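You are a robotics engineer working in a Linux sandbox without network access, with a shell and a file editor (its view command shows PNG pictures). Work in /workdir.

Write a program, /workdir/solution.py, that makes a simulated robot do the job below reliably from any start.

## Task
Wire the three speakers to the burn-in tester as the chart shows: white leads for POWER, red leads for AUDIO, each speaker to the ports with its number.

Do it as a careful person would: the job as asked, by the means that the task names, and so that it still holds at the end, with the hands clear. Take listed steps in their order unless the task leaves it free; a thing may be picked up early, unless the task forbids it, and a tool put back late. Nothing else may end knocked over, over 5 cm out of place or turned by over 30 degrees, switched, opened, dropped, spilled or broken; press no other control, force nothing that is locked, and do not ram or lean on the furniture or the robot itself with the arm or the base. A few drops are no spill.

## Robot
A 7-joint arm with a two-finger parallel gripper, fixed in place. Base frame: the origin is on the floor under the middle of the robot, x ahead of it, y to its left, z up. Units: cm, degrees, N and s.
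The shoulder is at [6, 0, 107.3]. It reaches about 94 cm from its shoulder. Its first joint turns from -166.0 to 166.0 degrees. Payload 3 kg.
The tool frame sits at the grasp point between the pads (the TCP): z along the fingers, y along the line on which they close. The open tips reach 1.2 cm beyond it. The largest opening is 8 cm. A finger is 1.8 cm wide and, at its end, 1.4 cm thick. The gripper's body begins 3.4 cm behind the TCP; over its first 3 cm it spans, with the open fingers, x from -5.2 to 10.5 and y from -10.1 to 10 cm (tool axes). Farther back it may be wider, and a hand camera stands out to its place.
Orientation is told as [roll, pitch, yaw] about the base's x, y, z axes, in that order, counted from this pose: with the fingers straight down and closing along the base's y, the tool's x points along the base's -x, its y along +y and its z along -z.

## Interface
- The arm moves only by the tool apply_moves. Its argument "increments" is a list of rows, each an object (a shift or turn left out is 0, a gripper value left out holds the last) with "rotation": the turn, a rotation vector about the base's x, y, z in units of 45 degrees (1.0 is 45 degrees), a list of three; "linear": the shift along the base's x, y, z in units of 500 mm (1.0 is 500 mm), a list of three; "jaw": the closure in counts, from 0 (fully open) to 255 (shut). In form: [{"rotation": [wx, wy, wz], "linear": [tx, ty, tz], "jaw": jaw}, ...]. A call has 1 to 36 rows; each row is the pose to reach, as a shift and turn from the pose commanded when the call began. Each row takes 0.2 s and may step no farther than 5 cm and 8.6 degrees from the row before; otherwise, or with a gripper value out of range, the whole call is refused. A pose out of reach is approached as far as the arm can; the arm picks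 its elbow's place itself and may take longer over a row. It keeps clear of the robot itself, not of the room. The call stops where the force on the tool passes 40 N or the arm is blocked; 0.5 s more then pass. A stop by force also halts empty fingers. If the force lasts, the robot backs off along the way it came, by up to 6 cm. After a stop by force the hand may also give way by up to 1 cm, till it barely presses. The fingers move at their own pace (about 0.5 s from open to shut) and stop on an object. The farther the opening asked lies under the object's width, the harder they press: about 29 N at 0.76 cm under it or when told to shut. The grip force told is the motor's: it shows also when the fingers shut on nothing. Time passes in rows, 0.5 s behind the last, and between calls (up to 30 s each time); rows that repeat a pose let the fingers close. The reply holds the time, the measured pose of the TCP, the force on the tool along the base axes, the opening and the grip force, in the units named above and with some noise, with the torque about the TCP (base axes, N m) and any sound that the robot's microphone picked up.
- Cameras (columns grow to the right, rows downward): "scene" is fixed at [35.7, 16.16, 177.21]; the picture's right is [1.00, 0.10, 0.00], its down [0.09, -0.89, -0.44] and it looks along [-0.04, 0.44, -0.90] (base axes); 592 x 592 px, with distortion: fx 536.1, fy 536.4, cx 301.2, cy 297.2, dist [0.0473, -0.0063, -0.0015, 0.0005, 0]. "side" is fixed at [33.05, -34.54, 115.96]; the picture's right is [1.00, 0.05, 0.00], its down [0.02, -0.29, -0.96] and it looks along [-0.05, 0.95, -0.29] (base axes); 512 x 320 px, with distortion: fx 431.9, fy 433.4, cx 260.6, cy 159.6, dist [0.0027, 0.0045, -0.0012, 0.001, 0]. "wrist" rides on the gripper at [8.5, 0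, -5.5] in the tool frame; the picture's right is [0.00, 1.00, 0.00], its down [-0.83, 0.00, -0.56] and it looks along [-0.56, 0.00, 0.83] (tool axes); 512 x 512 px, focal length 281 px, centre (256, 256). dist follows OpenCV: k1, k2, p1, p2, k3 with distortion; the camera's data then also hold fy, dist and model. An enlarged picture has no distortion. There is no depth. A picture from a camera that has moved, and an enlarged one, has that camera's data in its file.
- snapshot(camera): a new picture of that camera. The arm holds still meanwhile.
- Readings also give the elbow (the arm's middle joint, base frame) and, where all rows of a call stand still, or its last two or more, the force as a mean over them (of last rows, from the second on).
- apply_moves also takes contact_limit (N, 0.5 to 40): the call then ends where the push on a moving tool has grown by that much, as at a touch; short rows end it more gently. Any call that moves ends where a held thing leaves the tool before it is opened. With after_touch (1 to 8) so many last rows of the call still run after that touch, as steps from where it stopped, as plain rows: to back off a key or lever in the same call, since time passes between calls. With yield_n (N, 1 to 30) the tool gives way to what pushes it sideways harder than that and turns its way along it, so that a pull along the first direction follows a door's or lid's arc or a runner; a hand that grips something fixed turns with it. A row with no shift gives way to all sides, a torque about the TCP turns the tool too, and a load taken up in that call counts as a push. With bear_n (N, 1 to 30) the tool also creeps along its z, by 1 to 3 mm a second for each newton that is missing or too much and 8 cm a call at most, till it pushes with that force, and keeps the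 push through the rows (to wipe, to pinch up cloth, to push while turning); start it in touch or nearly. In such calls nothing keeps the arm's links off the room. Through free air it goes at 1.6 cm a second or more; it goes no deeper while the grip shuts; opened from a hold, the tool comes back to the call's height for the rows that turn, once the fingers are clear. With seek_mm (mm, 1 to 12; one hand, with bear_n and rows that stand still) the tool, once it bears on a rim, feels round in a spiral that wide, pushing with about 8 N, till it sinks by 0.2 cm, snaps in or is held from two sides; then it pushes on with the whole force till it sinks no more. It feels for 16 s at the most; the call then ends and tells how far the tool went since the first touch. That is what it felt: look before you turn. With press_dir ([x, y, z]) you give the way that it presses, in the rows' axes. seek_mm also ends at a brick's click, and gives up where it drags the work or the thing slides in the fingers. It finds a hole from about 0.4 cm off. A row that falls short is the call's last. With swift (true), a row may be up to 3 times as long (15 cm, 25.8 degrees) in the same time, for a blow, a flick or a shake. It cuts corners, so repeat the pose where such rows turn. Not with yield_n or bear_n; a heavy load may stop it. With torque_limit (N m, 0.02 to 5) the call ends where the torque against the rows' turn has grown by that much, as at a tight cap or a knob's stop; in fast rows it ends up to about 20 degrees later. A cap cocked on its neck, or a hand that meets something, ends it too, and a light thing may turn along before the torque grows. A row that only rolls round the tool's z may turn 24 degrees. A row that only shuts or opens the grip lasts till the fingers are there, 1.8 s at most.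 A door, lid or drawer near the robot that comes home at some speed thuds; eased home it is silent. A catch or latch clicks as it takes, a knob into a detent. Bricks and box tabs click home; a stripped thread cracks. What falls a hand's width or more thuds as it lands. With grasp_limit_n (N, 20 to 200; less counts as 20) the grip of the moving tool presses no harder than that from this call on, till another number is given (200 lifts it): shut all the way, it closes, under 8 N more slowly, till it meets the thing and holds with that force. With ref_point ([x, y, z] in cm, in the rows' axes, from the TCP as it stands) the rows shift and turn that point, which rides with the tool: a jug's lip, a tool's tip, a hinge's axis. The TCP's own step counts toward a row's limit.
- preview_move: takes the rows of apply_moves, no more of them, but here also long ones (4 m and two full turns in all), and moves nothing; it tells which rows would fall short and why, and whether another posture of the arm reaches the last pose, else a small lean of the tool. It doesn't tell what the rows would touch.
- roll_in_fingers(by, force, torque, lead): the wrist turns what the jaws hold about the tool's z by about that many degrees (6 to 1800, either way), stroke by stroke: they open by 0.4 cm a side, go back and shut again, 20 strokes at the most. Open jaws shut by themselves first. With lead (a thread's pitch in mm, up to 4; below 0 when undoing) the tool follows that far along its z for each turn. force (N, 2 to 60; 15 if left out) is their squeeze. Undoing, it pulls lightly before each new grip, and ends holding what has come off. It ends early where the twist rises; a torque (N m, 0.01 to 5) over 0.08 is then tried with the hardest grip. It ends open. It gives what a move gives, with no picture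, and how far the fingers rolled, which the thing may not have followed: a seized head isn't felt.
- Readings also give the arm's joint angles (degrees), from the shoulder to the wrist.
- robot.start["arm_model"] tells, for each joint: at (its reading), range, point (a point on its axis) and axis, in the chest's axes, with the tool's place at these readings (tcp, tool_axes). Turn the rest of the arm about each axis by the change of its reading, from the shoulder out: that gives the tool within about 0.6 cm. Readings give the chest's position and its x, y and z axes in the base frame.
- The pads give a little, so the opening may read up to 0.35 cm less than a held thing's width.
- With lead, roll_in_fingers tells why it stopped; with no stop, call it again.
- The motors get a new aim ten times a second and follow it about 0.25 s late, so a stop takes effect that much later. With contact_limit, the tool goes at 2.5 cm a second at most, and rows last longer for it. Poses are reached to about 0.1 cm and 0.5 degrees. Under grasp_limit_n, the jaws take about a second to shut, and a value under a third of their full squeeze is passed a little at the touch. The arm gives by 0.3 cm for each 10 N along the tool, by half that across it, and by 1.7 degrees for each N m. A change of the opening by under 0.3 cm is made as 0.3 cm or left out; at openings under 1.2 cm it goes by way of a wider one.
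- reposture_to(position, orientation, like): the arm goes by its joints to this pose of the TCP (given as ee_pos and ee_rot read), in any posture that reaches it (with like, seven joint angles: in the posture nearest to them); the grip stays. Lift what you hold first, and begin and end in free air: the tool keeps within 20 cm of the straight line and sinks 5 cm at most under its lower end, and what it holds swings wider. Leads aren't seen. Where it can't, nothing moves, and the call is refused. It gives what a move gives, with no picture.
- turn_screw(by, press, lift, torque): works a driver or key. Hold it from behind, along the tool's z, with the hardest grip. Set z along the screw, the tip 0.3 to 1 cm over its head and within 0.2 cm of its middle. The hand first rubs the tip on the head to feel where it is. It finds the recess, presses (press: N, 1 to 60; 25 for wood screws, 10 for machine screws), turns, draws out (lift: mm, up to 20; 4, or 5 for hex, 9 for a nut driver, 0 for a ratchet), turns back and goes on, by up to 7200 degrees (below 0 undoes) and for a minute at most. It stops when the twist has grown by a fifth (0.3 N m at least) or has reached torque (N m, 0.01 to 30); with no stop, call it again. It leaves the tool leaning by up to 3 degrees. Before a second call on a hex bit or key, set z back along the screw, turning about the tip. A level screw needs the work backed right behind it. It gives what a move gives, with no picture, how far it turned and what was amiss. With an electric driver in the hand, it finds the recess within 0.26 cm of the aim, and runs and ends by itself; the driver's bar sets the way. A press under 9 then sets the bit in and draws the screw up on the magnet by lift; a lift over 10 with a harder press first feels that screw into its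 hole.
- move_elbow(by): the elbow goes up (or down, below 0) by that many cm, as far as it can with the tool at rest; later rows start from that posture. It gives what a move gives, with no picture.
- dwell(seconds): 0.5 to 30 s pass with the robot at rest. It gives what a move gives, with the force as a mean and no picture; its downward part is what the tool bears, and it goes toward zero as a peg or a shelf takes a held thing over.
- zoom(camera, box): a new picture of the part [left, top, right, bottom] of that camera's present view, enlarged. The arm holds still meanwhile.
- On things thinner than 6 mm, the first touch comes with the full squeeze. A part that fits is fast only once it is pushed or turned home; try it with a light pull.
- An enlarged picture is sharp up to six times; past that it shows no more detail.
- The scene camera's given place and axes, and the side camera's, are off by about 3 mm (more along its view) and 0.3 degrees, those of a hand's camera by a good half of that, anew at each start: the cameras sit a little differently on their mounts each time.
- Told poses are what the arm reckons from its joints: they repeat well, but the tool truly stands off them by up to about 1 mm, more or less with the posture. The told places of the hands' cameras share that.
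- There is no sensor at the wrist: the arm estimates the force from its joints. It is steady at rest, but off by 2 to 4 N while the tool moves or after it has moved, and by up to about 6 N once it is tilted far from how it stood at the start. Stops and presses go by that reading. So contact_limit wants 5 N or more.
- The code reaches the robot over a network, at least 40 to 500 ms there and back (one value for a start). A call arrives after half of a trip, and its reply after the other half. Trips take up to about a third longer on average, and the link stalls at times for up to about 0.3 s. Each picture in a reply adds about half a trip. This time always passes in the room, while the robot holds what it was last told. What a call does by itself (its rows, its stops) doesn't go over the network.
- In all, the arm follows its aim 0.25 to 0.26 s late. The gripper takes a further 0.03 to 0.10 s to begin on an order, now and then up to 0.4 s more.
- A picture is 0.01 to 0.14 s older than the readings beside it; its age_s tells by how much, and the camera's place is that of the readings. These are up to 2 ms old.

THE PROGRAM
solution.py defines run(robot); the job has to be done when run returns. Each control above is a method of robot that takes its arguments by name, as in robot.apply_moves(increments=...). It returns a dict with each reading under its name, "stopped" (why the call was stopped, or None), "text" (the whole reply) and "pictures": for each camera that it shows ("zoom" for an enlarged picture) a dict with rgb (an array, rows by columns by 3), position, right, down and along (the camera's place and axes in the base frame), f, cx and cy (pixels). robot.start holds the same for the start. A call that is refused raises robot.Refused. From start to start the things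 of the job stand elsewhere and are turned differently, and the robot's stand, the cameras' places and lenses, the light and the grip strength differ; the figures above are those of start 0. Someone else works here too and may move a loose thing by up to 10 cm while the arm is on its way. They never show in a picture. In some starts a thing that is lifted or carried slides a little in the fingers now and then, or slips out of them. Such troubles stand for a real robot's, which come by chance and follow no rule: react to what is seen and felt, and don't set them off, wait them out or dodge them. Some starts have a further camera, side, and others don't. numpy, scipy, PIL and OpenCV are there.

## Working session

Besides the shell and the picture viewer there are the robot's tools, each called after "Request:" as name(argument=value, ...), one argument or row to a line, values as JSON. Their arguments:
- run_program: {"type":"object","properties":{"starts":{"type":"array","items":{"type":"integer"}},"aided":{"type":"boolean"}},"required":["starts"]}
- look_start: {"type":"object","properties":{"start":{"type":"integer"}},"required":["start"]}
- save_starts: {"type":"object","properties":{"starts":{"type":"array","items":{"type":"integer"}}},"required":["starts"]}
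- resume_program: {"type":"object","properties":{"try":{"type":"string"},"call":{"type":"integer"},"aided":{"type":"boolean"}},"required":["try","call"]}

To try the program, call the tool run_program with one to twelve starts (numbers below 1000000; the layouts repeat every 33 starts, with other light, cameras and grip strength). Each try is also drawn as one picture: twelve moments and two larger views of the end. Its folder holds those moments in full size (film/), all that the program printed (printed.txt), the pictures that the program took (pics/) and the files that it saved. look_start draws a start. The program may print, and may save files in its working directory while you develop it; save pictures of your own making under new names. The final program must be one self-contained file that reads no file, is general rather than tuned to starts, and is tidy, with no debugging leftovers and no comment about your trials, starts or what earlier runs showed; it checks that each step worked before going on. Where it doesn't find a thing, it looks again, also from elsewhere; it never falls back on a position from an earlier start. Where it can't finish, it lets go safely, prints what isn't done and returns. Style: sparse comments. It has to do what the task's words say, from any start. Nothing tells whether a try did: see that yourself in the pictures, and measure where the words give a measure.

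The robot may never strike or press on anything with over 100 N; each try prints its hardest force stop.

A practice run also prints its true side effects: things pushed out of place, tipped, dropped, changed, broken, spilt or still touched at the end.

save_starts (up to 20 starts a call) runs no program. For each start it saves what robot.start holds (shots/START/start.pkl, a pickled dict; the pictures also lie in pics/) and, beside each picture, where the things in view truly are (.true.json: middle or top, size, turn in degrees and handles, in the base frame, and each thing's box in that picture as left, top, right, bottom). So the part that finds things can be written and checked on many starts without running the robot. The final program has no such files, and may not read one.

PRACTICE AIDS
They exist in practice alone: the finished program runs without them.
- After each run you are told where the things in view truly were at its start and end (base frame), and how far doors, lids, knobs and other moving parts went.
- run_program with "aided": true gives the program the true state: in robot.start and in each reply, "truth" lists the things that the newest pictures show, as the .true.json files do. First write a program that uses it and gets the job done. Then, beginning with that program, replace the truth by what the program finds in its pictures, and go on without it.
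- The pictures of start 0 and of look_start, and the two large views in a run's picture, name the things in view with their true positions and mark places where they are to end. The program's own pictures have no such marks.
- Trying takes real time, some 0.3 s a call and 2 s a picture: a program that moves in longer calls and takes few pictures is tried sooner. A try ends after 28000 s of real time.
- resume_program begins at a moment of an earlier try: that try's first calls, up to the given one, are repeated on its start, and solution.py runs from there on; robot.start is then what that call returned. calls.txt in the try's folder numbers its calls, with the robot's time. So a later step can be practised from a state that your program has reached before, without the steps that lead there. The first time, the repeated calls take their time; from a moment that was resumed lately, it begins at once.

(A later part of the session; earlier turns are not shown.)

```bash
cd /workdir && ls && wc -l src/* && cat build.sh final.py ed.py && cat src/60_work.py
```

```text
all.pkl
base.py
build.sh
cross.pkl
dbg.py
dev.py
dv.py
e1.py
e10.py
e11.py
e12.py
e13.py
e14.py
e15.py
e16.py
e2.py
e20.py
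e21.py
e22.py
e23.py
e24.py
e25.py
e26.py
e3.py
e4.py
e5.py
e6.py
e7.py
e8.py
e9.py
ed.py
exp.py
final.py
frames.pkl
keep_015.py
keep_final1.py
keep_final2.py
kin.py
lay.py
lg.py
lg.sh
lgs.sh
m1.py
m2.py
m3.py
m4.py
mkres.py
mkres2.py
mont.py
off.py
ov.py
p1.py
p2.py
p3.py
p4.py
p5.py
pf.sh
pics
pitch.pkl
pitch2.pkl
pitchr.pkl
pp.py
pq.py
red.pkl
res.py
res301.py
runs
shots
solution.py
src
start0
sv.py
sv2.py
sv3.py
t1.py
t10.py
t11.py
t12.py
t13.py
t14.py
t15.py
t16.py
t17.py
t18.py
t19.py
t2.py
t20.py
t21.py
t22.py
t23.py
t24.py
t25.py
t26.py
t27.py
t28.py
t29.py
t3.py
t30.py
t31.py
t32.py
t33.py
t34.py
t35.py
t35r.py
t36.py
t37.py
t38.py
t39.py
t4.py
t40.py
t41.py
t42.py
t43.py
t44.py
t45.py
t46.py
t47.py
t48.py
t49.py
t5.py
t50.py
t51.py
t52.py
t53.py
t54.py
t6.py
t7.py
t8.py
t9.py
v
w32.pkl
x1.py
x2.py
x3.py
x4.py
x5.py
x6.py
x7.py
x8.py
x9.py
  132 src/10_arm.py
  233 src/20_view.py
   77 src/30_tester.py
  351 src/40_leads.py
  366 src/50_plan.py
  555 src/60_work.py
 1714 total
#!/bin/sh
cd /workdir; cat src/*.py dbg.py "$@" > solution.py; python3 -c "import ast;ast.parse(open('/workdir/solution.py').read())"
import ast,glob,re
src=''.join(open(f).read() for f in sorted(glob.glob('/workdir/src/*.py')))
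tree=ast.parse(src); lines=src.split('\n'); drop=set()
isnote=lambda n: isinstance(n,ast.Expr) and isinstance(n.value,ast.Call) and getattr(n.value.func,'id','')=='note'
for n in ast.walk(tree):
    if isnote(n) or isinstance(n,ast.If) and all(map(isnote,n.body)) and not n.orelse: drop|=set(range(n.lineno,n.end_lineno+1))
    if isinstance(n,ast.FunctionDef) and n.name=='note': drop|=set(range(n.lineno,n.end_lineno+3))
out='\n'.join(l for i,l in enumerate(lines,1) if i not in drop)
out=out.replace("except (Trouble, self.robot.Refused) as trouble:","except (Trouble, self.robot.Refused):")
out=out.replace("self.margin, self.sure = margin, margin > 4","self.sure = margin > 4")
ast.parse(out); assert 'note' not in out
open('/workdir/solution.py','w').write(out); print(out.count('\n'),'lines; longest',max(map(len,out.split('\n'))))
def sub(path,old,new,count=1):
    path='/workdir/src/'+path; s=open(path).read(); assert old in s,(path,old[:60]); open(path,'w').write(s.replace(old,new,count))
def cut(path,a,b,new):
    path='/workdir/src/'+path; s=open(path).read(); i=s.index(a); j=s.index(b,i) if b else len(s); open(path,'w').write(s[:i]+new+s[j:])


# ---------------------------------------------------------------- the work

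def note(*a):
    pass


class Wiring:
    ROUNDS = 80

    def __init__(self, robot):
        self.robot, self.arm = robot, Arm(robot)
        self.done = {"tester": set(), "speaker": set()}
        self.failures, self.last_seen, self.tidied, self.ends = [], {}, 0, []
        self.survey = self.room = self.mat_edge = self.on_top = None
        self.gaping, self.mended = [], []
        self.aims, self.on_edge, self.twisted, self.twists = [], [], None, itertools.cycle((0, 0, 60, 0, 0, -60))

    @property
    def side(self):
        """The speakers' plugs would be in the hand's way, so the tester comes first."""
        return "speaker" if len(self.done["tester"]) == 6 or self.done["speaker"] else "tester"

    def travel(self, stops):
        _, posture = self.arm.best_posture(stops)
        if posture is None:
            raise Trouble("a pose is out of reach")
        self.arm.begin(stops, posture)

    def sightings(self):
        """Pictures in which to look for the tester: those of the start, then new ones with the arm swung round."""
        pictures = self.robot.start["pictures"]
        yield from (View(pictures[camera]) for camera in ("scene", "wrist", "side") if camera in pictures)
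        ahead = heading_of(self.arm.p)
        for heading in ahead + vec(0, 40, -40, 80, -80, 120, -120):
            try:
                self.travel([(raised(40 * direction(heading), self.arm.kin.shoulder[2] + 18), hand(heading, 0))])
            except Trouble:
                continue
            yield self.arm.photo()
            yield View(self.robot.snapshot(camera="scene")["pictures"]["scene"])

    def find_tester(self):
        arm = self.arm
        for view in self.sightings():
            found = find_buttons(view, arm.kin.shoulder[2] - 18)
            if found:
                arm.shift_frame(*found)
                over_the_mat = [(vec(0, -20, 38), hand(0, 0))]
                try:
                    self.travel(over_the_mat)
                except Trouble:
                    arm.round_the_mast()
                    self.travel(over_the_mat)
                closer = find_buttons(arm.photo(), BUTTONS[2])
                note('found', *found, closer and closer[0], closer and closer[1])
                if closer:
                    return arm.shift_frame(*closer)
                arm.shift_frame(-arm.origin @ arm.axes, -found[1])
        raise Trouble("the tester was not found")

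    def calibrate_camera(self):
        """Finds how the hand camera sits from the finger pads, against a new background if they do not show well."""
        arm = self.arm
        for y, z in ((-26, 11), (-22, 14), (-18, 17), (-22, 22)):
            arm.go((vec(0, y, z), hand(0, 0)), gap=8.1)
            sights = [(arm.zoom_pixel((256 + 146 * side, 370), 5), side, arm.width) for side in (-1, 1)]
            arm.grip(0)
            shut = arm.zoom_pixel((256, 370), 5)
            shift, turned, miss = fit_mount(sights + [(shut, side, arm.width) for side in (-1, 1)])
            note('mount', shift, miss)
            if miss < 10:
                arm.mount_shift, arm.mount_turn = shift, turned
                return
        raise Trouble("the finger pads do not show in the hand camera")

    def calibrate(self):
        """Sets the working frame exactly on the tester's ports."""
        arm = self.arm
        looks = [(vec(x, -10, 10.5), hand(0, 22)) for x in (-10, 0, 10)]
        away = vec(10, -12, HIGH_ABOVE), hand(0, 10)
        self.travel([(vec(0, -24, HIGH_ABOVE), hand(0, 0)), (vec(0, -26, 11), hand(0, 0)), *looks, away])
        self.calibrate_camera()
        views = []
        for p, r in looks:
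            arm.go((p, r), gap=8.1)
            views.append(arm.zoom(vec(p[0], 0, 7.5), 2.1))
        arm.go(away)
        arm.shift_frame(*fit_tester(views))
        note('calibrated', arm.mount_shift)

    def look_around(self):
        arm = self.arm
        self.travel([(vec(5, -17, 48), hand(0, -12))])
        views = [arm.zoom(vec(x, -12, 0), 2.6) for x in (-25, 35, 5)]
        self.survey = Map(views, (-42, 50), (-29, 10), 0.08, self.mat_edge)
        self.mat_edge = self.survey.mat_edge
        plugged = [port_place(side, i) for side in self.done for i in self.done[side]]
        self.room, self.ends = Room(self.survey, plugged), []
        for colour, group in GROUPS.items():
            waiting, loose = self.waiting(colour), len(set(group) - self.done["tester"])
            if loose or waiting:
                self.ends += find_ends(self.survey, colour, waiting, loose, plugged, self.last_seen)
        self.last_seen = {e.port: e.plug for e in self.ends if e.port is not None and e.sure}
        note('survey', self.survey, self.ends, views)
        self.find_layers()

    def waiting(self, colour):
        return sorted(set(GROUPS[colour]) & self.done["tester"] - self.done["speaker"])

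    def find_layers(self):
        """Finds out which lead lies on top where two cross; between two from the tester, the outermost crossing counts."""
        leads = [e for i, e in enumerate(self.ends) if not any(e.same_lead(other) for other in self.ends[:i])]
        for a, b in itertools.combinations(leads, 2):
            for at in crossings(a.line, b.line)[:None if None in (a.port, b.port) else 1]:
                if a.colour == b.colour:
                    view = self.arm.zoom(raised(at, 0.45), 6)
                    darker = (dimming(view, a, b, at) - dimming(view, b, a, at)) / (0.04 if a.colour == "red" else 0.015)
                    note('crossing', view, at, darker, [a.line, b.line])
                else:
                    darker = 2 * np.subtract(*(self.survey.read(self.survey.ink[e.colour], at[None])[0] for e in (b, a)))
                for own, other, sign in ((a, b, 1), (b, a, -1)):
                    for end in filter(own.same_lead, self.ends):
                        end.over.append((other, ramp(sign * darker, -1, 1)))

    def check_ports(self):
        """Strikes off the ports that show an empty hole; tells whether there were any."""
        self.travel([(vec(0, -24, HIGH_ABOVE), hand(0, 15))])
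        count = sum(map(len, self.done.values()))
        for side, index in [(side, index) for side in self.done for index in self.done[side]]:
            port = port_place(side, index)
            view = self.arm.zoom(port, 6)
            score = find_hole(view, plug_kind(side, index), port, 0.3)[1]
            note('port', view, side, index, score)
            if score > 0.8:
                self.done[side].discard(index)
        return sum(map(len, self.done.values())) < count

    def job_for(self, end):
        if self.side == "speaker":
            index = min(self.waiting(end.colour)) if end.port is None else end.port
        else:
            index = next(i for i in GROUPS[end.colour] if i not in self.done["tester"])
        return Job(end, self.side, index, port_place(self.side, index))

    def heads(self):
        """The ends that are to be plugged in at this stage, and those not told apart yet."""
        if self.side == "speaker":
            return [e for e in self.ends if not e.loose and self.waiting(e.colour)]
        return [e for e in self.ends if e.port is None and not (e.sure and e.plug.kind == "slim" and e.mate)
                and set(GROUPS[e.colour]) - self.done["tester"]]

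    def choose_job(self):
        """The best job, the ends of leads that had better be shifted first, and those that it would shut in."""
        heads, rated, easy = self.heads(), [], []
        for end in (e for e in heads if e.sure and (self.side, e.plug.kind) != ("tester", "slim")):
            job, plug = self.job_for(end), end.plug
            crowd = crowding(self.survey, end, self.ends, self.side)
            tried = self.tries_at(plug.at)
            strain = job.plan(self.arm, self.room, plug) if plug.at[1] > self.mat_edge[1] - 0.8 else np.inf
            if self.side == "tester":
                course = cKDTree(laid_course(job.index))
                buried = [e for e in heads if not end.same_lead(e) and course.query(e.line)[0].min() < 1]
                harm = sum(1.5 if e.colour == "red" else 3 for e in buried)
            else:
                buried, harm = heads, abs(port_place("tester", end.port)[0]) / 4
            if self.on_top and plug.same_as(self.on_top, 8, 60):
                buried, harm = [], -10
            note('job', plug.kind, plug.at, round(plug.heading), job.index, round(crowd, 2), round(strain, 1), round(harm, 1), round(end.burden(), 1))
            if strain < TOO_AWKWARD:
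                easy.append(end)
                if crowd < 0.25 and tried < 2:
                    rated.append((0.3 * strain + 40 * crowd + 6 * tried + harm + end.burden(), job, buried))
        hard = [e for e in heads if not any(map(e.same_lead, easy))]
        cornered = [e for e in hard if e.loose and ((abs(e.line[:, 0]) < 20) & (e.line[:, 1] > -6)).mean() > 0.5]
        if not rated:
            return None, heads, cornered
        _, job, buried = min(rated, key=lambda t: t[0])
        covering = [e for e in heads for other, surely in job.end.over if e.same_lead(other) and surely > (0.6 if e.loose else 0.3)]
        return job, covering + [e for e in buried if (e.sure or not e.plug) and e not in covering and e in hard], cornered

    def planner(self, end, goodness):
        ports = [] if end.loose else [end.port] if end.sure or not end.plug else self.waiting(end.colour)
        planner = ShiftPlanner(self.arm, self.room, self.survey, goodness, self.ends, end, ports)
        for plug in [e.plug for e in self.on_edge if e.port in ports][-4:]:
            planner.shun(plug, 14, 20)
        for aim in self.aims:
            planner.shun(aim, 4, 4)
        if end.plug:
            planner.shun(end.plug, 12, 4)
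        return planner

    def choose_shift(self, awkward, worth):
        goodness, options = Goodness(self.arm, self.room, self.survey, self.side), []
        stuck = cKDTree([e.plug.at for e in awkward if e.plug] + [(99, 99)])
        in_the_way = [e for e in self.ends if not e.loose and e not in awkward and stuck.query(e.line[:24])[0].min() < 2.5]
        lost = {e.colour for e in awkward if not e.plug}  # a plug out of sight leaves all of its colour in doubt
        for end in awkward + in_the_way:
            toll = end.burden() + 6 * (end in in_the_way) + 8 * (end.plug is not None and end.colour in lost)
            options += self.planner(end, goodness).options(self.failures, toll)
        return self.best_shift(options, worth, awkward)

    def best_shift(self, options, worth, to_be_taken=()):
        best, sequels = None, {}
        for shift in sorted(options, key=lambda s: s.cost)[:300]:
            if shift.cost > (best.cost - 1 if best else worth):
                break
            if self.room.blocks(shift.stops) or shift.twist and self.room.brushes_loops(shift.stops[-3:]):
                continue
            if shift.end in to_be_taken:
                key = shift.end.colour, *shift.outcome.at, shift.outcome.heading
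                if key not in sequels:
                    sequels[key] = self.job_for(shift.end).plan(self.arm, self.room, shift.outcome)
                shift.cost += 0.1 * sequels[key] if sequels[key] < TOO_AWKWARD else 15
            if best is None or shift.cost < best.cost:
                strain, shift.posture = self.arm.best_posture(shift.stops)
                shift.cost += 0.15 * strain
                if strain < TOO_AWKWARD and shift.cost < (best.cost if best else worth + 4):
                    best = shift
        return best

    def touch_down(self, p, r, clear):
        """Lowers the open fingers until they touch the mat, and takes the height of this pose from there."""
        arm, floor = self.arm, raised(p[:2], tip_height(lean_of(r)))
        arm.go((floor + 1.5 * Z, r), contact_limit=15)
        for _ in range(2):
            arm.line(floor - 0.3 * Z, r, step=0.15, rest=0, contact_limit=6)
            if arm.p[2] < floor[2] + clear:
                arm.line(p + (arm.p[2] - floor[2] + (0.04 if arm.stopped else 0.2)) * Z, r)
                return
        raise Trouble("the fingers came down on something")

    def hover(self, stops, posture, gap):
        self.arm.begin(stops, posture)
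        self.arm.go(stops[1], gap=gap, **gently(15, self.room.brushes_loops(stops[:2])))

    def look_closely(self, seen):
< truncated lines 405-420 >
...p and self.room.blocks(stops[1:4]):
            stops = job.stops(Plug(kind, plug.at, plug.heading))
        self.touch_down(*stops[2], 0.25)
        arm.grip(0)
        note('gripped', kind, arm.p, arm.width)
        self.check_flat(job.end)
        if not -0.13 < arm.width - GRIPPED[kind] < 0.15:
            raise Trouble("the fingers did not close on the plug")
        self.last_seen.pop(job.end.port, None)
        tied = [e for e in self.ends if e.port is not None and e is not job.end]
        near = any(np.linalg.norm(e.line - job.end.plug.at, axis=1).min() < 3 for e in tied)
        under = any(other in tied and surely > 0.3 for other, surely in job.end.over)
        note('carry', near, under)
        arm.go(*stops[3:], **gently(14, near or under or self.room.brushes_loops(stops[2:4])))
        if arm.width < GRIPPED[kind] - 0.2:
            raise Trouble("the plug slipped out")

    def push(self, touch, level, limit):
        """Pushes along the port in small steps; tells whether the plug snapped home, is blocked on the rim, or is part way in."""
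        arm, rest, sent, outcome = self.arm, self.arm.force.copy(), self.arm.p.copy(), "part way"
        met, load, after_snap = None, np.zeros(3), 0
        for _ in range(33):
            step = 0.15 * Y + (touch - arm.p) * vec(0.5, 0, 0.5) * (arm.p[1] < touch[1])
            if load[1] < -10:
                step += load * vec(0.01, 0, 0.015)
            if met is not None and arm.p[1] > met + 0.2 and level > arm.p[2] + 0.05:
                step += min(level - arm.p[2], 0.12) * Z
            sent += step
            arm.line(arm.p + step, arm.r)
            load = arm.force - rest
            met = arm.p[1] if met is None and load[1] < -2.5 else met
            note('push', arm.p - touch, load, arm.width, "snap" in arm.reply["text"], arm.stopped)
            if outcome == "home" or "snap" in arm.reply["text"]:
                outcome, after_snap = "home", after_snap + 1  # it snaps a millimetre short of the end
            elif load[1] < -15 and arm.p[1] < met + 0.09 and arm.p[1] < touch[1] + 1:
                outcome = "blocked"
            if outcome == "blocked" or after_snap > 3 or arm.stopped or load[1] < -33 or arm.p[1] > limit:
                break
        if not arm.stopped:
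            arm.line(arm.p + (arm.p - sent), arm.r)
        return outcome

    def push_from_behind(self, hole, kind, limit):
        """A stiff plug slides in the fingers, so they take it by the neck and push on its shoulders."""
        arm, r = self.arm, self.arm.r
        arm.grip(WIDTH[kind] + 0.5)
        behind = hole - (BODY + 0.6 * TIP[kind]) * Y - r @ vec(-0.9, 0, 1.2) - 0.25 * Z
        arm.go((vec(hole[0], behind[1], arm.p[2]), r), (behind, r))
        arm.grip(0)
        note('regrip', arm.zoom_pixel((256, 352), 4), arm.width)
        return self.push(behind - 1.5 * Y, behind[2] + 0.12, limit) if arm.holding else "lost"

    def plug_in(self, job):
        arm, kind = self.arm, job.end.plug.kind
        r, limit = hand(0, PLUG_IN_LEAN[job.side]), -2.1 if job.side == "tester" else -1.6
        lean, back = PICK[job.side]
        view = arm.zoom_pixel((256, 352), 6)
        note('held', view, kind, job.side)
        rise = tip_rise(view, arm.p, arm.r, kind, job.side, strict=len(self.failures) < 6)
        tip = r @ hand(0, lean).T @ vec(0, back + TIP[kind], THICK[kind] / 2 - tip_height(lean) + rise)
        arm.go((job.port + vec(0, -5.5, -0.3), r))
        view = arm.zoom(job.port, 5)
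        hole, score = find_hole(view, kind, job.port, 0.3)
        note('hole', view, hole - job.port, score)
        if score < 0.7:
            hole = job.port
        for aside, off in ((0, 0), (0, 0.16), (0, -0.17), (0.17, 0), (-0.17, 0), (0, 0.32), (0, -0.34)):
            touch = hole - tip + vec(aside, 0, (off + 0.03) * (-1 if kind == "slim" else 1))
            arm.go((vec(arm.p[0], min(arm.p[1], touch[1] - 0.6), arm.p[2]), r), (touch - 0.6 * Y, r))
            arm.line(touch - 0.15 * Y, r)
            outcome = self.push(touch, (hole - tip)[2] + rise - 0.08, limit)
            if outcome != "blocked":
                break
            note('retry')
        if outcome == "part way":
            outcome = self.push_from_behind(hole, kind, limit)
        note('pushed', kind, job.side, job.index, outcome)
        if outcome != "home":
            arm.go((arm.p - 3.5 * Y, r))
            if arm.holding or job.side == "tester":
                raise Trouble("the plug did not snap in")
        self.done[job.side].add(job.index)
        self.leave_port(kind)
        if outcome != "home" and not self.check_ports():  # it has slipped from the fingers and hangs in the port
            self.reseat(kind, job.port, 10)
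            self.check_ports()

    def leave_port(self, kind):
        arm = self.arm
        arm.grip(WIDTH[kind] + 0.8)
        (x, y, z), r = arm.p, arm.r
        arm.go((vec(x, y - 0.6, z + 2), r), (vec(x, -6, z + 8), r), (vec(x, -10, HIGH_ABOVE), r))

    def mend(self):
        """Looks down on the speakers' plugs and presses home one that a tug has drawn part way out; tells whether it did."""
        arm, ports = self.arm, [port_place("speaker", i) for i in range(6)]
        before, above = (vec(0, -15, 30), hand(0, 0)), (vec(0, -1, 29), hand(0, 0))
        self.travel([before, above])
        arm.go(above)
        shades = [gap_shade(arm.zoom(port, 6), plug_kind("speaker", i), port) for i, port in enumerate(ports)]
        note('shades', vec(*shades))
        self.gaping = [i for i in range(6) if shades[i] < 0.42]
        arm.go(before)
        for index in self.gaping:
            if self.mended.count(index) < 2:
                self.mended.append(index)
                self.reseat(plug_kind("speaker", index), ports[index], 7 + 3.5 * self.mended.count(index))
                return True
        return False

    def reseat(self, kind, port, resistance):
        """A drooping plug jams, so it is lifted under the push until it resists with this force."""
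        arm, p, r = self.arm, port - 2.4 * Y, hand(0, PLUG_IN_LEAN["speaker"])
        stops = [(vec(p[0], -10, HIGH_ABOVE), r), (p + vec(0, -1, 5), r), (p, r)]
        self.travel(stops)
        arm.go(*stops[1:], gap=3.6, contact_limit=10)
        arm.grip(0)
        rest, load, lifting = arm.force.copy(), np.zeros(3), True
        for _ in range(30):
            if not arm.holding or arm.stopped or load[1] < -22 or arm.p[1] > -1.5:
                break
            lifting = lifting and load[2] > -resistance and arm.p[2] < p[2] + 1
            arm.line(arm.p + vec(0.01 * load[0], 0.15 * (load[1] > -12 or not lifting), 0.1 * (lifting and load[1] < -5)), r)
            load = arm.force - rest
            note('reseat', arm.p - p, load)
        arm.line(arm.p + load * vec(0.02, 0.02, 0.03), r)
        self.leave_port(kind)

    def put_back(self, job):
        """Carries a plug that did not go in to a free spot on the mat."""
        arm = self.arm
        course = 360.0 if job.side == "speaker" and job.end.plug.heading < 0 else 0.0
        hold = Hold(0, 0, vec(arm.p[0], -12.5), course, 0, PICK[job.side][0], 0)
        arm.go((vec(arm.p[0], min(arm.p[1], -6), arm.p[2]), arm.r), (vec(arm.p[0], -11, max(arm.p[2], 10)), arm.r))
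        shifts = self.planner(job.end, Goodness(arm, self.room, self.survey, job.side)).layings(hold)
        for shift in shifts:
            stops = shift.stops[5:-2]
            if not self.room.blocks(stops) and arm.strain_from_here(stops) < TOO_AWKWARD:
                note('put back', shift.outcome.at, shift.outcome.heading)
                self.on_top = shift.outcome
                return arm.go(*stops, **gently(10, shift.tied))

    def do_job(self, job):
        self.failures.append(job.end.plug.at)
        self.on_top = None
        self.take(job)
        try:
            self.plug_in(job)
        except Trouble:
            if self.arm.holding and job.index not in self.done[job.side]:
                self.put_back(job)
            raise
        self.failures, self.aims, self.tidied = [], [], 0

    def do_shift(self, shift):
        arm, stops = self.arm, shift.stops
        note('shift', shift.cost, dict(vars(shift.hold), twist=shift.twist), stops[-2][0], shift.outcome.at, shift.outcome.heading)
        self.failures.append(shift.hold.at)
        self.on_top, self.tidied = shift.outcome, self.tidied + 1
        self.hover(stops, shift.posture, shift.hold.gap)
        self.touch_down(*stops[2], 0.6)
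        arm.grip(0)
        note('gripped', 'cable', arm.p, arm.width)
        if not arm.holding:
            raise Trouble("the fingers missed the lead")
        if shift.hold.link == 0 and not shift.twist:
            self.check_flat(shift.end)
        self.aims.append(shift.outcome)
        arm.go(*stops[3:-1 if shift.twist else -2], **gently(7, shift.tied))
        if shift.twist:
            arm.grip(4)
            arm.go(stops[-1])
        self.let_go()

    def rake(self, end):
        """Draws a lead away from the tester's foot, if the fingers can get at it."""
        arm, line = self.arm, resample(end.line, 1.0)
        cost = [10 * max(at[1], -3.3) + 0.05 * abs(i - len(line) / 2) + 5 * self.tries_at(at) for i, at in enumerate(line)]
        for at in line[np.argsort(cost)]:
            stops = raking_stops(at)
            if at[1] < -7 or self.room.blocks([(p - 0.6 * Y, r) for p, r in stops]):
                continue
            strain, posture = arm.best_posture(stops)
            if strain < TOO_AWKWARD:
                note('rake', at, strain)
                self.failures.append(at)
                self.tidied += 1
                self.hover(stops, posture, 0)
                self.touch_down(*stops[2], 1.0)
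                arm.go(*stops[3:5], contact_limit=12)
                arm.go(stops[5])
                self.let_go()
                return True
        return False

    def tries_at(self, at):
        return sum(np.linalg.norm(at - failure) < 2.5 for failure in self.failures)

    def check_flat(self, end):
        """A white plug that stands on its edge or on a corner tells by its width in the fingers."""
        width = self.arm.width
        if end.colour == "white" and (0.55 < width < 1 or end.port is not None and 1.25 < width < 1.45):
            self.twisted = self.arm.p[:2]
            raise Trouble("the plug does not lie flat")

    def untwist(self, end):
        """The waves in a cable stand its plug on edge in some courses, so it is laid another way."""
        self.on_edge.append(end)
        planner = self.planner(end, Goodness(self.arm, self.room, self.survey, self.side))
        for twist in itertools.islice(self.twists, 6):
            shift = self.best_shift(planner.untwistings(self.failures, twist), 90, [end] * (end in self.heads()))
            if shift:
                return shift

    def let_go(self):
        """Lays down what the fingers hold, and rises clear."""
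        arm = self.arm
        floor, jolted = tip_height(lean_of(arm.r)), arm.jolted
        if arm.holding and arm.p[2] > floor + 0.6:
            if arm.p[1] > -11 and arm.p[2] > 7:
                arm.line(vec(arm.p[0], -12, arm.p[2]), contact_limit=30)
            arm.line(raised(arm.p[:2], min(arm.p[2], 6)), contact_limit=15, rest=0)
            arm.line(raised(arm.p[:2], floor + 0.25), contact_limit=8, rest=0, step=0.4)
        arm.grip(max(arm.width + 0.8, 2.6))  # a twisted plug could jam across its corners in less
        if abs(arm.p[0]) < 18 and arm.p[1] > -5 and arm.p[2] > 2.5:
            arm.line(vec(arm.p[0], -6, arm.p[2] + 3), contact_limit=15)
        self.rise_clear(jolted or self.room.brushes_loops([(arm.p, arm.r)] * 2))

    def rise_clear(self, wary):
        """A cable can catch on the ledge of a finger pad; then the hand sinks again, opens wide and steps aside."""
        arm = self.arm
        for aside in (0, 0, 3, -6, 9, -12, 6):
            arm.line(raised(arm.p[:2], max(arm.p[2], HOVER)), **gently(12, wary))
            if not arm.jolted:
                arm.line(raised(nearer(arm.p), max(arm.p[2], HIGH_ABOVE)), **gently(12, wary))
            if not arm.jolted:
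                return
            note('caught', arm.p, arm.force)
            wary = True
            arm.line(raised(arm.p[:2], max(arm.p[2] - 4, 3)), gap=8.1, contact_limit=12)
            x, y, z = arm.p + aside * arm.r[:, 1]
            arm.line(vec(x, min(y, -8), z), contact_limit=12)
        raise Caught("the hand is caught in a lead")

    def step(self):
        """Looks, and then plugs one end in or moves a lead to where it can be taken; False if there is no way on."""
        self.look_around()
        twisted, self.twisted = self.twisted, None
        for end in self.ends if twisted is not None else ():
            shift = end.plug and np.linalg.norm(end.plug.at - twisted) < 2 and self.untwist(end)
            if shift:
                self.do_shift(shift)
                return True
        job, awkward, cornered = self.choose_job()
        if job is None and any(e.plug is None for e in self.ends) and self.check_ports():
            return True
        shift = None
        if cornered and (job is None or self.tidied < 4):
            shift = self.choose_shift(cornered, 20)
            if not shift and self.rake(cornered[0]):
                return True
        if not shift and awkward and (job is None or self.tidied < 2):
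            shift = self.choose_shift(awkward, 10 + job.end.burden() if job else 90)
        if shift:
            self.do_shift(shift)
        elif job:
            self.do_job(job)
        return bool(job or shift)

    def work(self):
        self.find_tester()
        self.calibrate()
        idle = 0
        for _ in range(self.ROUNDS):
            try:
                if len(self.done["speaker"]) == 6 and not self.check_ports() and not self.mend():
                    break
                idle = 0 if len(self.done["speaker"]) == 6 or self.step() else idle + 1
                if idle == 2:
                    note('stuck')
                    break
            except (Trouble, self.robot.Refused) as trouble:
                note('trouble', str(trouble), self.arm.stopped)
                self.let_go()

    def report(self):
        missing = [f"the {'POWER' if i < 3 else 'AUDIO'} lead {i % 3 + 1} is not in the {side}"
                   for side in self.done for i in range(6) if i not in self.done[side]]
        missing += [f"the {'POWER' if i < 3 else 'AUDIO'} plug of speaker {i % 3 + 1} may not be quite home" for i in self.gaping]
        print("Not done: " + "; ".join(missing) + "." if missing else "All six leads are plugged in at both ends.")


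def run(robot):
    wiring = Wiring(robot)
    try:
        wiring.work()
    except Exception as error:
        print("Stopped:", error)
        if wiring.room and not isinstance(error, Caught):
            with contextlib.suppress(robot.Refused, Caught):
                wiring.let_go()
    wiring.report()
```

```bash
cd /workdir && cat src/10_arm.py src/20_view.py
```

```text
"""Wires three speakers to the burn-in tester: white leads for POWER, red leads for AUDIO, number to number.

Each round surveys the mat with the hand camera and traces the leads. Then it plugs one end in, or moves a lead
to where its plug can be taken. The tester's six ports are filled first, and then the speakers'. Units: cm, degrees, N.
"""
import contextlib
import itertools

import cv2
import numpy as np
from scipy import ndimage
from scipy.optimize import least_squares
from scipy.spatial import cKDTree
from scipy.spatial.transform import Rotation

X, Y, Z = np.eye(3)
DOWN = np.diag([-1.0, 1.0, -1.0])


class Trouble(Exception):
    """A step did not work."""


class Caught(Exception):
    """The hand cannot get free of a lead."""


def vec(*a):
    return np.array(a, float)


def unit(a):
    return a / np.maximum(np.linalg.norm(a, axis=-1, keepdims=True), 1e-9)


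def wrap(deg):
    return (deg + 180) % 360 - 180


def turn(axis, deg):
    """Rotation matrices about coordinate axis 0, 1 or 2."""
    a = np.radians(deg)
    m = np.zeros(np.shape(a) + (3, 3))
    i, j = (axis + 1) % 3, (axis + 2) % 3
    m[..., axis, axis] = 1
    m[..., i, i] = m[..., j, j] = np.cos(a)
    m[..., j, i] = np.sin(a)
    m[..., i, j] = -np.sin(a)
    return m


def rotvec(m):
    return Rotation.from_matrix(m).as_rotvec(degrees=True)


def rotmat(v):
    return Rotation.from_rotvec(v, degrees=True).as_matrix()


# ---------------------------------------------------------------- kinematics

class Kinematics:
    UPPER, FORE, HAND = vec(8.25, 0, 31.6), vec(-8.25, 0, 38.4), vec(-8.8, 0, 20.7)
    MAST = vec(-17, 18)  # the stand's mast, from the shoulder

    def __init__(self, start):
        model = start["arm_model"]
        self.shoulder = vec(*start["chest position"]) + model["point"][1]
        self.low, self.high = np.array(model["range"], float).T

    def forward(self, q):
        """TCP, tool axes and Jacobian (cm and radians) for rows of joint angles."""
        r, p, points, axes = np.tile(np.eye(3), (len(q), 1, 1)), np.tile(self.shoulder, (len(q), 1)), [], []
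        for i, link in enumerate((0 * X, 0 * X, self.UPPER, self.FORE, 0 * X, self.HAND, 0 * X)):
            points.append(p)
            axes.append(r[:, :, 2 - i % 2])
            r = r @ turn(2 - i % 2, q[:, i])
            p = p + r @ link
        axes = np.array(axes)
        return p, r, np.concatenate([np.cross(axes, p - np.array(points)), 20 * axes], 2).transpose(1, 2, 0)

    def postures(self, p, r, step=3.0):
        """All joint angles within the ranges that reach a pose, sampled along the last joint."""
        q7 = np.arange(self.low[6], self.high[6], step)
        r6 = r @ turn(2, -q7)
        d = np.einsum("nji,nj->ni", r6, p - r6 @ self.HAND - self.shoulder)
        a, b = np.linalg.norm(self.UPPER), np.linalg.norm(self.FORE)
        straight = np.arctan2(self.UPPER[0], self.UPPER[2]) - np.arctan2(self.FORE[0], self.FORE[2])
        found = []
        with np.errstate(invalid="ignore", divide="ignore"):
            q4 = np.degrees(straight + np.arccos(((d * d).sum(1) - a * a - b * b) / (2 * a * b)))
            v = turn(1, -q4) @ self.UPPER + self.FORE
            for side in (1, -1):
                s5 = -d[:, 1] / v[:, 0]
                c5 = side * np.sqrt(1 - s5 * s5)
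                q5 = np.degrees(np.arctan2(s5, c5))
                q6 = np.degrees(np.arctan2(v[:, 0] * c5, v[:, 2]) - np.arctan2(d[:, 0], d[:, 2]))
                q6 = wrap(q6 - 70) + 70
                r3 = r6 @ turn(1, -q6) @ turn(2, -q5) @ turn(1, -q4)
                for s in (1, -1):
                    q1 = np.arctan2(s * r3[:, 1, 2], s * r3[:, 0, 2])
                    q3 = np.arctan2(s * r3[:, 2, 1], -s * r3[:, 2, 0])
                    q2 = s * np.arccos(r3[:, 2, 2])
                    found.append(np.c_[np.degrees(np.c_[q1, q2, q3]), q4, q5, q6, q7])
            q = np.concatenate(found)
            return q[((q > self.low) & (q < self.high)).all(1)]

    def strain(self, q):
        """How awkward postures are: near a limit or a singularity, or with the elbow low, far back or by the mast."""
        room = np.minimum(q - self.low, self.high - q)
        x, y, z = (turn(2, q[:, 0]) @ turn(1, q[:, 1]) @ turn(2, q[:, 2]) @ self.UPPER).T
        agility = np.linalg.svd(self.forward(q)[2], compute_uv=False)[:, -1]
        mast = np.hypot(x - self.MAST[0], y - self.MAST[1])
        return ((np.maximum(0, 20 - room) ** 2).sum(1) / 30 + (np.maximum(0, 14 - z) / 6) ** 2 + (32 - z) / 15
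                + np.maximum(0, 15.5 - mast) ** 2 + (np.maximum(0, -x - 14) / 4) ** 2 + np.maximum(0, 4.5 - agility) ** 2)

    def worst_strain(self, q, path):
        """The arm follows a path with the least joint motion; this is the worst that it meets on the way."""
        worst = self.strain(q)
        for goal, goal_r in path:
            before, free = q, np.ones(q.shape, bool)
            for _ in range(4):
                p, r, jac = self.forward(q)
                miss = np.c_[goal - p, 20 * np.radians(rotvec(goal_r @ r.transpose(0, 2, 1)))]
                jac = jac * free[:, None]
                inverse = jac.transpose(0, 2, 1) @ np.linalg.inv(jac @ jac.transpose(0, 2, 1) + 0.05 * np.eye(6))
                q = q + np.clip(np.degrees((inverse @ miss[..., None])[..., 0]), -15, 15)
                free &= (q >= self.low) & (q <= self.high)
                q = np.clip(q, self.low, self.high)
            jerk = np.maximum(0, np.abs(q - before).max(1) - 15)
            worst = np.maximum(worst, self.strain(q) + jerk + 100 * (np.linalg.norm(miss, axis=1) > 0.6))
        return worst


# ---------------------------------------------------------------- cameras

class View:
    """A picture with its camera: place p, and axes (right, down, along) as columns of r."""

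    def __init__(self, data):
        self.rgb = data["rgb"]
        self.p = vec(*data["position"])
        u, _, v = np.linalg.svd(np.c_[data["right"], data["down"], data["along"]])
        self.r = u @ v
        self.f, self.c = data["f"], vec(data["cx"], data["cy"])
        self.lens = np.array([[self.f, 0, self.c[0]], [0, data.get("fy", self.f), self.c[1]], [0, 0, 1]])
        self.dist = np.array(data.get("dist", [0] * 5), float)

    def pixel(self, points):
        q = (np.asarray(points) - self.p) @ self.r
        return q[..., :2] / np.maximum(q[..., 2:], 1e-3) * self.f + self.c

    def ray(self, pixels):
        pixels = np.asarray(pixels, float)
        n = cv2.undistortPoints(pixels.reshape(-1, 1, 2), self.lens, self.dist).reshape(-1, 2)
        return (np.c_[n, np.ones(len(n))] @ self.r.T).reshape(pixels.shape[:-1] + (3,))

    def hit(self, pixels, axis, level):
        """Where the rays of pixels meet the plane on which a coordinate has this level."""
        ray = self.ray(pixels)
        return self.p + ray * ((level - self.p[axis]) / ray[..., axis])[..., None]

    def shows(self, points, margin=0):
        uv = self.pixel(points)
        return ((uv > margin) & (uv < vec(*self.rgb.shape[1::-1]) - 1 - margin)).all(-1)

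    def sample(self, points, image=None):
        uv = self.pixel(points).astype(np.float32)
        image = self.rgb if image is None else image
        return cv2.remap(image, uv[..., 0], uv[..., 1], cv2.INTER_LINEAR, borderMode=cv2.BORDER_REPLICATE)


def grid(origin, a, b, span_a, span_b, step):
    """Points of a plane, rows along b and columns along a."""
    s, t = (np.arange(lo, hi + step / 2, step) for lo, hi in (span_a, span_b))
    return origin + s[None, :, None] * a + t[:, None, None] * b


# ---------------------------------------------------------------- the arm

TOO_AWKWARD = 30.0


def hand(heading, lean):
    """Tool axes with the camera behind the fingers, which lean forward along the heading."""
    return turn(2, 90 + heading) @ turn(1, -lean) @ DOWN


def lean_of(r):
    return np.degrees(np.arccos(min(1, -r[2, 2])))


def gently(limit, wanted=True):
    """Options for a slow move that ends where it meets this force."""
    return {"contact_limit": limit} if wanted else {}


def between(p0, r0, p1, r1, step=4.5, swing=8.0):
    w = rotvec(r1 @ r0.T)
    n = max(1, int(np.ceil(max(np.linalg.norm(p1 - p0) / step, np.linalg.norm(w) / swing))))
    return [(p0 + (p1 - p0) * k / n, rotmat(w * k / n) @ r0) for k in range(1, n + 1)]


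def route(stops):
    return [pose for a, b in zip(stops, stops[1:]) for pose in between(*a, *b)]


class Arm:
    """The robot, with all poses in a working frame that can be set."""

    def __init__(self, robot):
        self.robot, self.kin = robot, Kinematics(robot.start)
        self.origin, self.axes = np.zeros(3), np.eye(3)
        self.mount_shift, self.mount_turn = np.zeros(3), np.eye(3)
        self.read(robot.start)
        self.wrist = View(robot.start["pictures"]["wrist"])

    def read(self, reply):
        self.reply = reply
        self.p = (vec(*reply["ee_pos"]) - self.origin) @ self.axes
        self.r = self.axes.T @ Rotation.from_euler("xyz", reply["ee_rot"], degrees=True).as_matrix() @ DOWN
        self.q, self.width = vec(*reply["joint angles"]), reply["grip_width"]
        self.force = vec(*reply["force"]) @ self.axes
        self.stopped = reply["stopped"]
        self.jolted = "force" in (self.stopped or "")
        self.holding = reply["grasp_force"] > 5 and self.width > 0.08

    def shift_frame(self, origin, yaw):
        self.origin, self.axes = self.origin + self.axes @ origin, self.axes @ turn(2, yaw)
        self.read(self.reply)

    def in_base(self, p, r):
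        return self.origin + self.axes @ p, self.axes @ r

    def rows(self, path, gap=None):
        rows = [{"linear": list(self.axes @ (p - self.p) / 50),
                 "rotation": list(self.axes @ rotvec(r @ self.r.T) / 45)} for p, r in path]
        for row in rows if gap is not None else ():
            row["jaw"] = int(np.clip(round(255 * (1 - gap / 8.1)), 0, 255))
        return rows

    def run(self, path, gap=None, **options):
        self.read(self.robot.apply_moves(increments=self.rows(path, gap), **options))
        if self.stopped and 'passed its limit' in self.stopped: note('FORCE', self.p, self.width, self.force, self.stopped[:70])

    def line(self, p, r=None, gap=None, step=4.5, rest=1, **options):
        path = between(self.p, self.r, p, self.r if r is None else r, step)
        self.run(path + path[-1:] * rest, gap, **options)

    def go(self, *stops, gap=None, **options):
        """Moves through free air, and makes sure of getting there."""
        path = route([(self.p, self.r), *stops])
        while path:
            start, part, path = (self.p, self.r), path[:34], path[34:]
            self.run(between(*start, *part[0])[:-1] + part + part[-1:] * (not path), gap, **options)
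            if self.stopped or np.linalg.norm(self.p - part[-1][0]) > 1 or np.linalg.norm(rotvec(self.r @ part[-1][1].T)) > 3:
                raise Trouble("the arm did not get where it was sent")

    def best_posture(self, stops):
        """Strain and joint angles of the posture to begin these stops in."""
        q = self.kin.postures(*self.in_base(*stops[0]))
        if not len(q):
            return np.inf, None
        far = np.abs(q - self.q).max(1) / 80
        order = np.argsort(self.kin.strain(q) + far)[:60]
        strain = self.kin.worst_strain(q[order], [self.in_base(*pose) for pose in route(stops)])
        best = (strain + far[order]).argmin()
        return strain[best], q[order[best]]

    def strain_from_here(self, stops):
        return self.kin.worst_strain(self.q[None], [self.in_base(*pose) for pose in route([(self.p, self.r), *stops])])[0]

    def grip(self, gap):
        self.line(self.p, gap=gap)

    def repose(self, p, r, like):
        p, r = self.in_base(p, r)
        angles = Rotation.from_matrix(r @ DOWN).as_euler("xyz", degrees=True)
        try:
            self.read(self.robot.reposture_to(position=list(p), orientation=list(angles), like=list(like)))
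        except self.robot.Refused:
            note('refused', self.q, like)
            return False
        if self.stopped:
            raise Trouble("the arm was stopped on its way")
        return True

    def pose_at(self, q):
        p, r, _ = self.kin.forward(q[None])
        return (p[0] - self.origin) @ self.axes, self.axes.T @ r[0]

    def round_the_mast(self):
        """For an arm that starts behind the mast: leans away from it and passes it with the forearm upright."""
        self.line(self.p + vec(-10, -2, 0) @ self.axes)
        for goal in ((130, -30, 45, 110, 0, 80), (130, -30, 45, 25, 0, 40), (130, -30, -60, 25, 0, 40), (110, -30, -60, 110, 0, 80)):
            goal = vec(*goal, 60)
            for q in np.linspace(self.q, goal, int(np.abs(goal - self.q).max() / 25) + 2)[1:]:
                self.repose(*self.pose_at(q), q)
                note('round', q, self.q)

    def begin(self, stops, posture):
        """Goes to the first of these stops, in a posture from which the others can be reached."""
        if self.repose(*stops[0], posture):
            return
        for part in (0.5, 0.3, 0.7):
            q = self.q + part * (posture - self.q)
            p, r = self.pose_at(q)
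            if self.repose(vec(p[0], min(p[1], -12), max(p[2], 32)), r, q) and self.repose(*stops[0], posture):
                return
        self.go(stops[0])
        if not self.repose(*stops[0], posture) and self.strain_from_here(stops) > TOO_AWKWARD:
            raise Trouble("the arm found no posture for the move")

    def view(self, data):
        view = View(data)
        view.p = (view.p + view.r @ self.mount_shift - self.origin) @ self.axes
        view.r = self.axes.T @ view.r @ self.mount_turn
        return view

    def photo(self):
        return self.view(self.robot.snapshot(camera="wrist")["pictures"]["wrist"])

    def zoom_pixel(self, centre, times):
        size = self.wrist.rgb.shape[0]
        half = int(size / times / 2)
        x, y = (int(v) for v in np.clip(centre, half, size - half))
        return self.view(self.robot.zoom(camera="wrist", box=[x - half, y - half, x + half, y + half])["pictures"]["zoom"])

    def zoom(self, point, times):
        q = ((point - self.p) @ self.r - EYE[0]) @ EYE[1]
        return self.zoom_pixel(q[:2] / q[2] * self.wrist.f + self.wrist.c, times)


PAD_CORNER = vec(1.04, 0.81, -0.76)
EYE = vec(8.5, 0, -5.55), np.c_[Y, -0.827 * X - 0.5622 * Z, -0.5622 * X + 0.827 * Z]


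def pad_corner(view, side):
    """Pixel of the pointed outer corner of a dark finger pad."""
    value = cv2.GaussianBlur(view.rgb.max(2).astype(np.float32), (0, 0), 1)
    level = np.percentile(value, 10)
    for _ in range(2):
        _, labels, stats, _ = cv2.connectedComponentsWithStats((value < 1.45 * level + 8).astype(np.uint8))
        pad = labels == 1 + stats[1:, 4].argmax()
        level = np.percentile(value[pad], 65)
    rows, cols = np.nonzero(pad[150:400])
    if not len(rows):
        return np.zeros(2)
    tip = cols * side >= (cols * side).max() - 1
    return vec((cols * side).max() * side, 150 + rows[tip].mean())


def fit_mount(sights):
    """Shift and turn of the hand camera off its told place, from pad corners at known openings; and the worst miss."""
    seen = [pad_corner(view, side) for view, side, _ in sights]

    def misses(x):
        out = []
        for (view, side, width), pixel in zip(sights, seen):
            corner = PAD_CORNER * vec(1, side, 1) + side * width / 2 * Y
            q = ((corner - EYE[0]) @ EYE[1] - x[:3]) @ turn(2, x[3])
            out += list(q[:2] / q[2] * view.f + view.c - pixel)
        return out
    fit = least_squares(misses, np.zeros(4))
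    return fit.x[:3], turn(2, fit.x[3]), np.abs(fit.fun).max()
```

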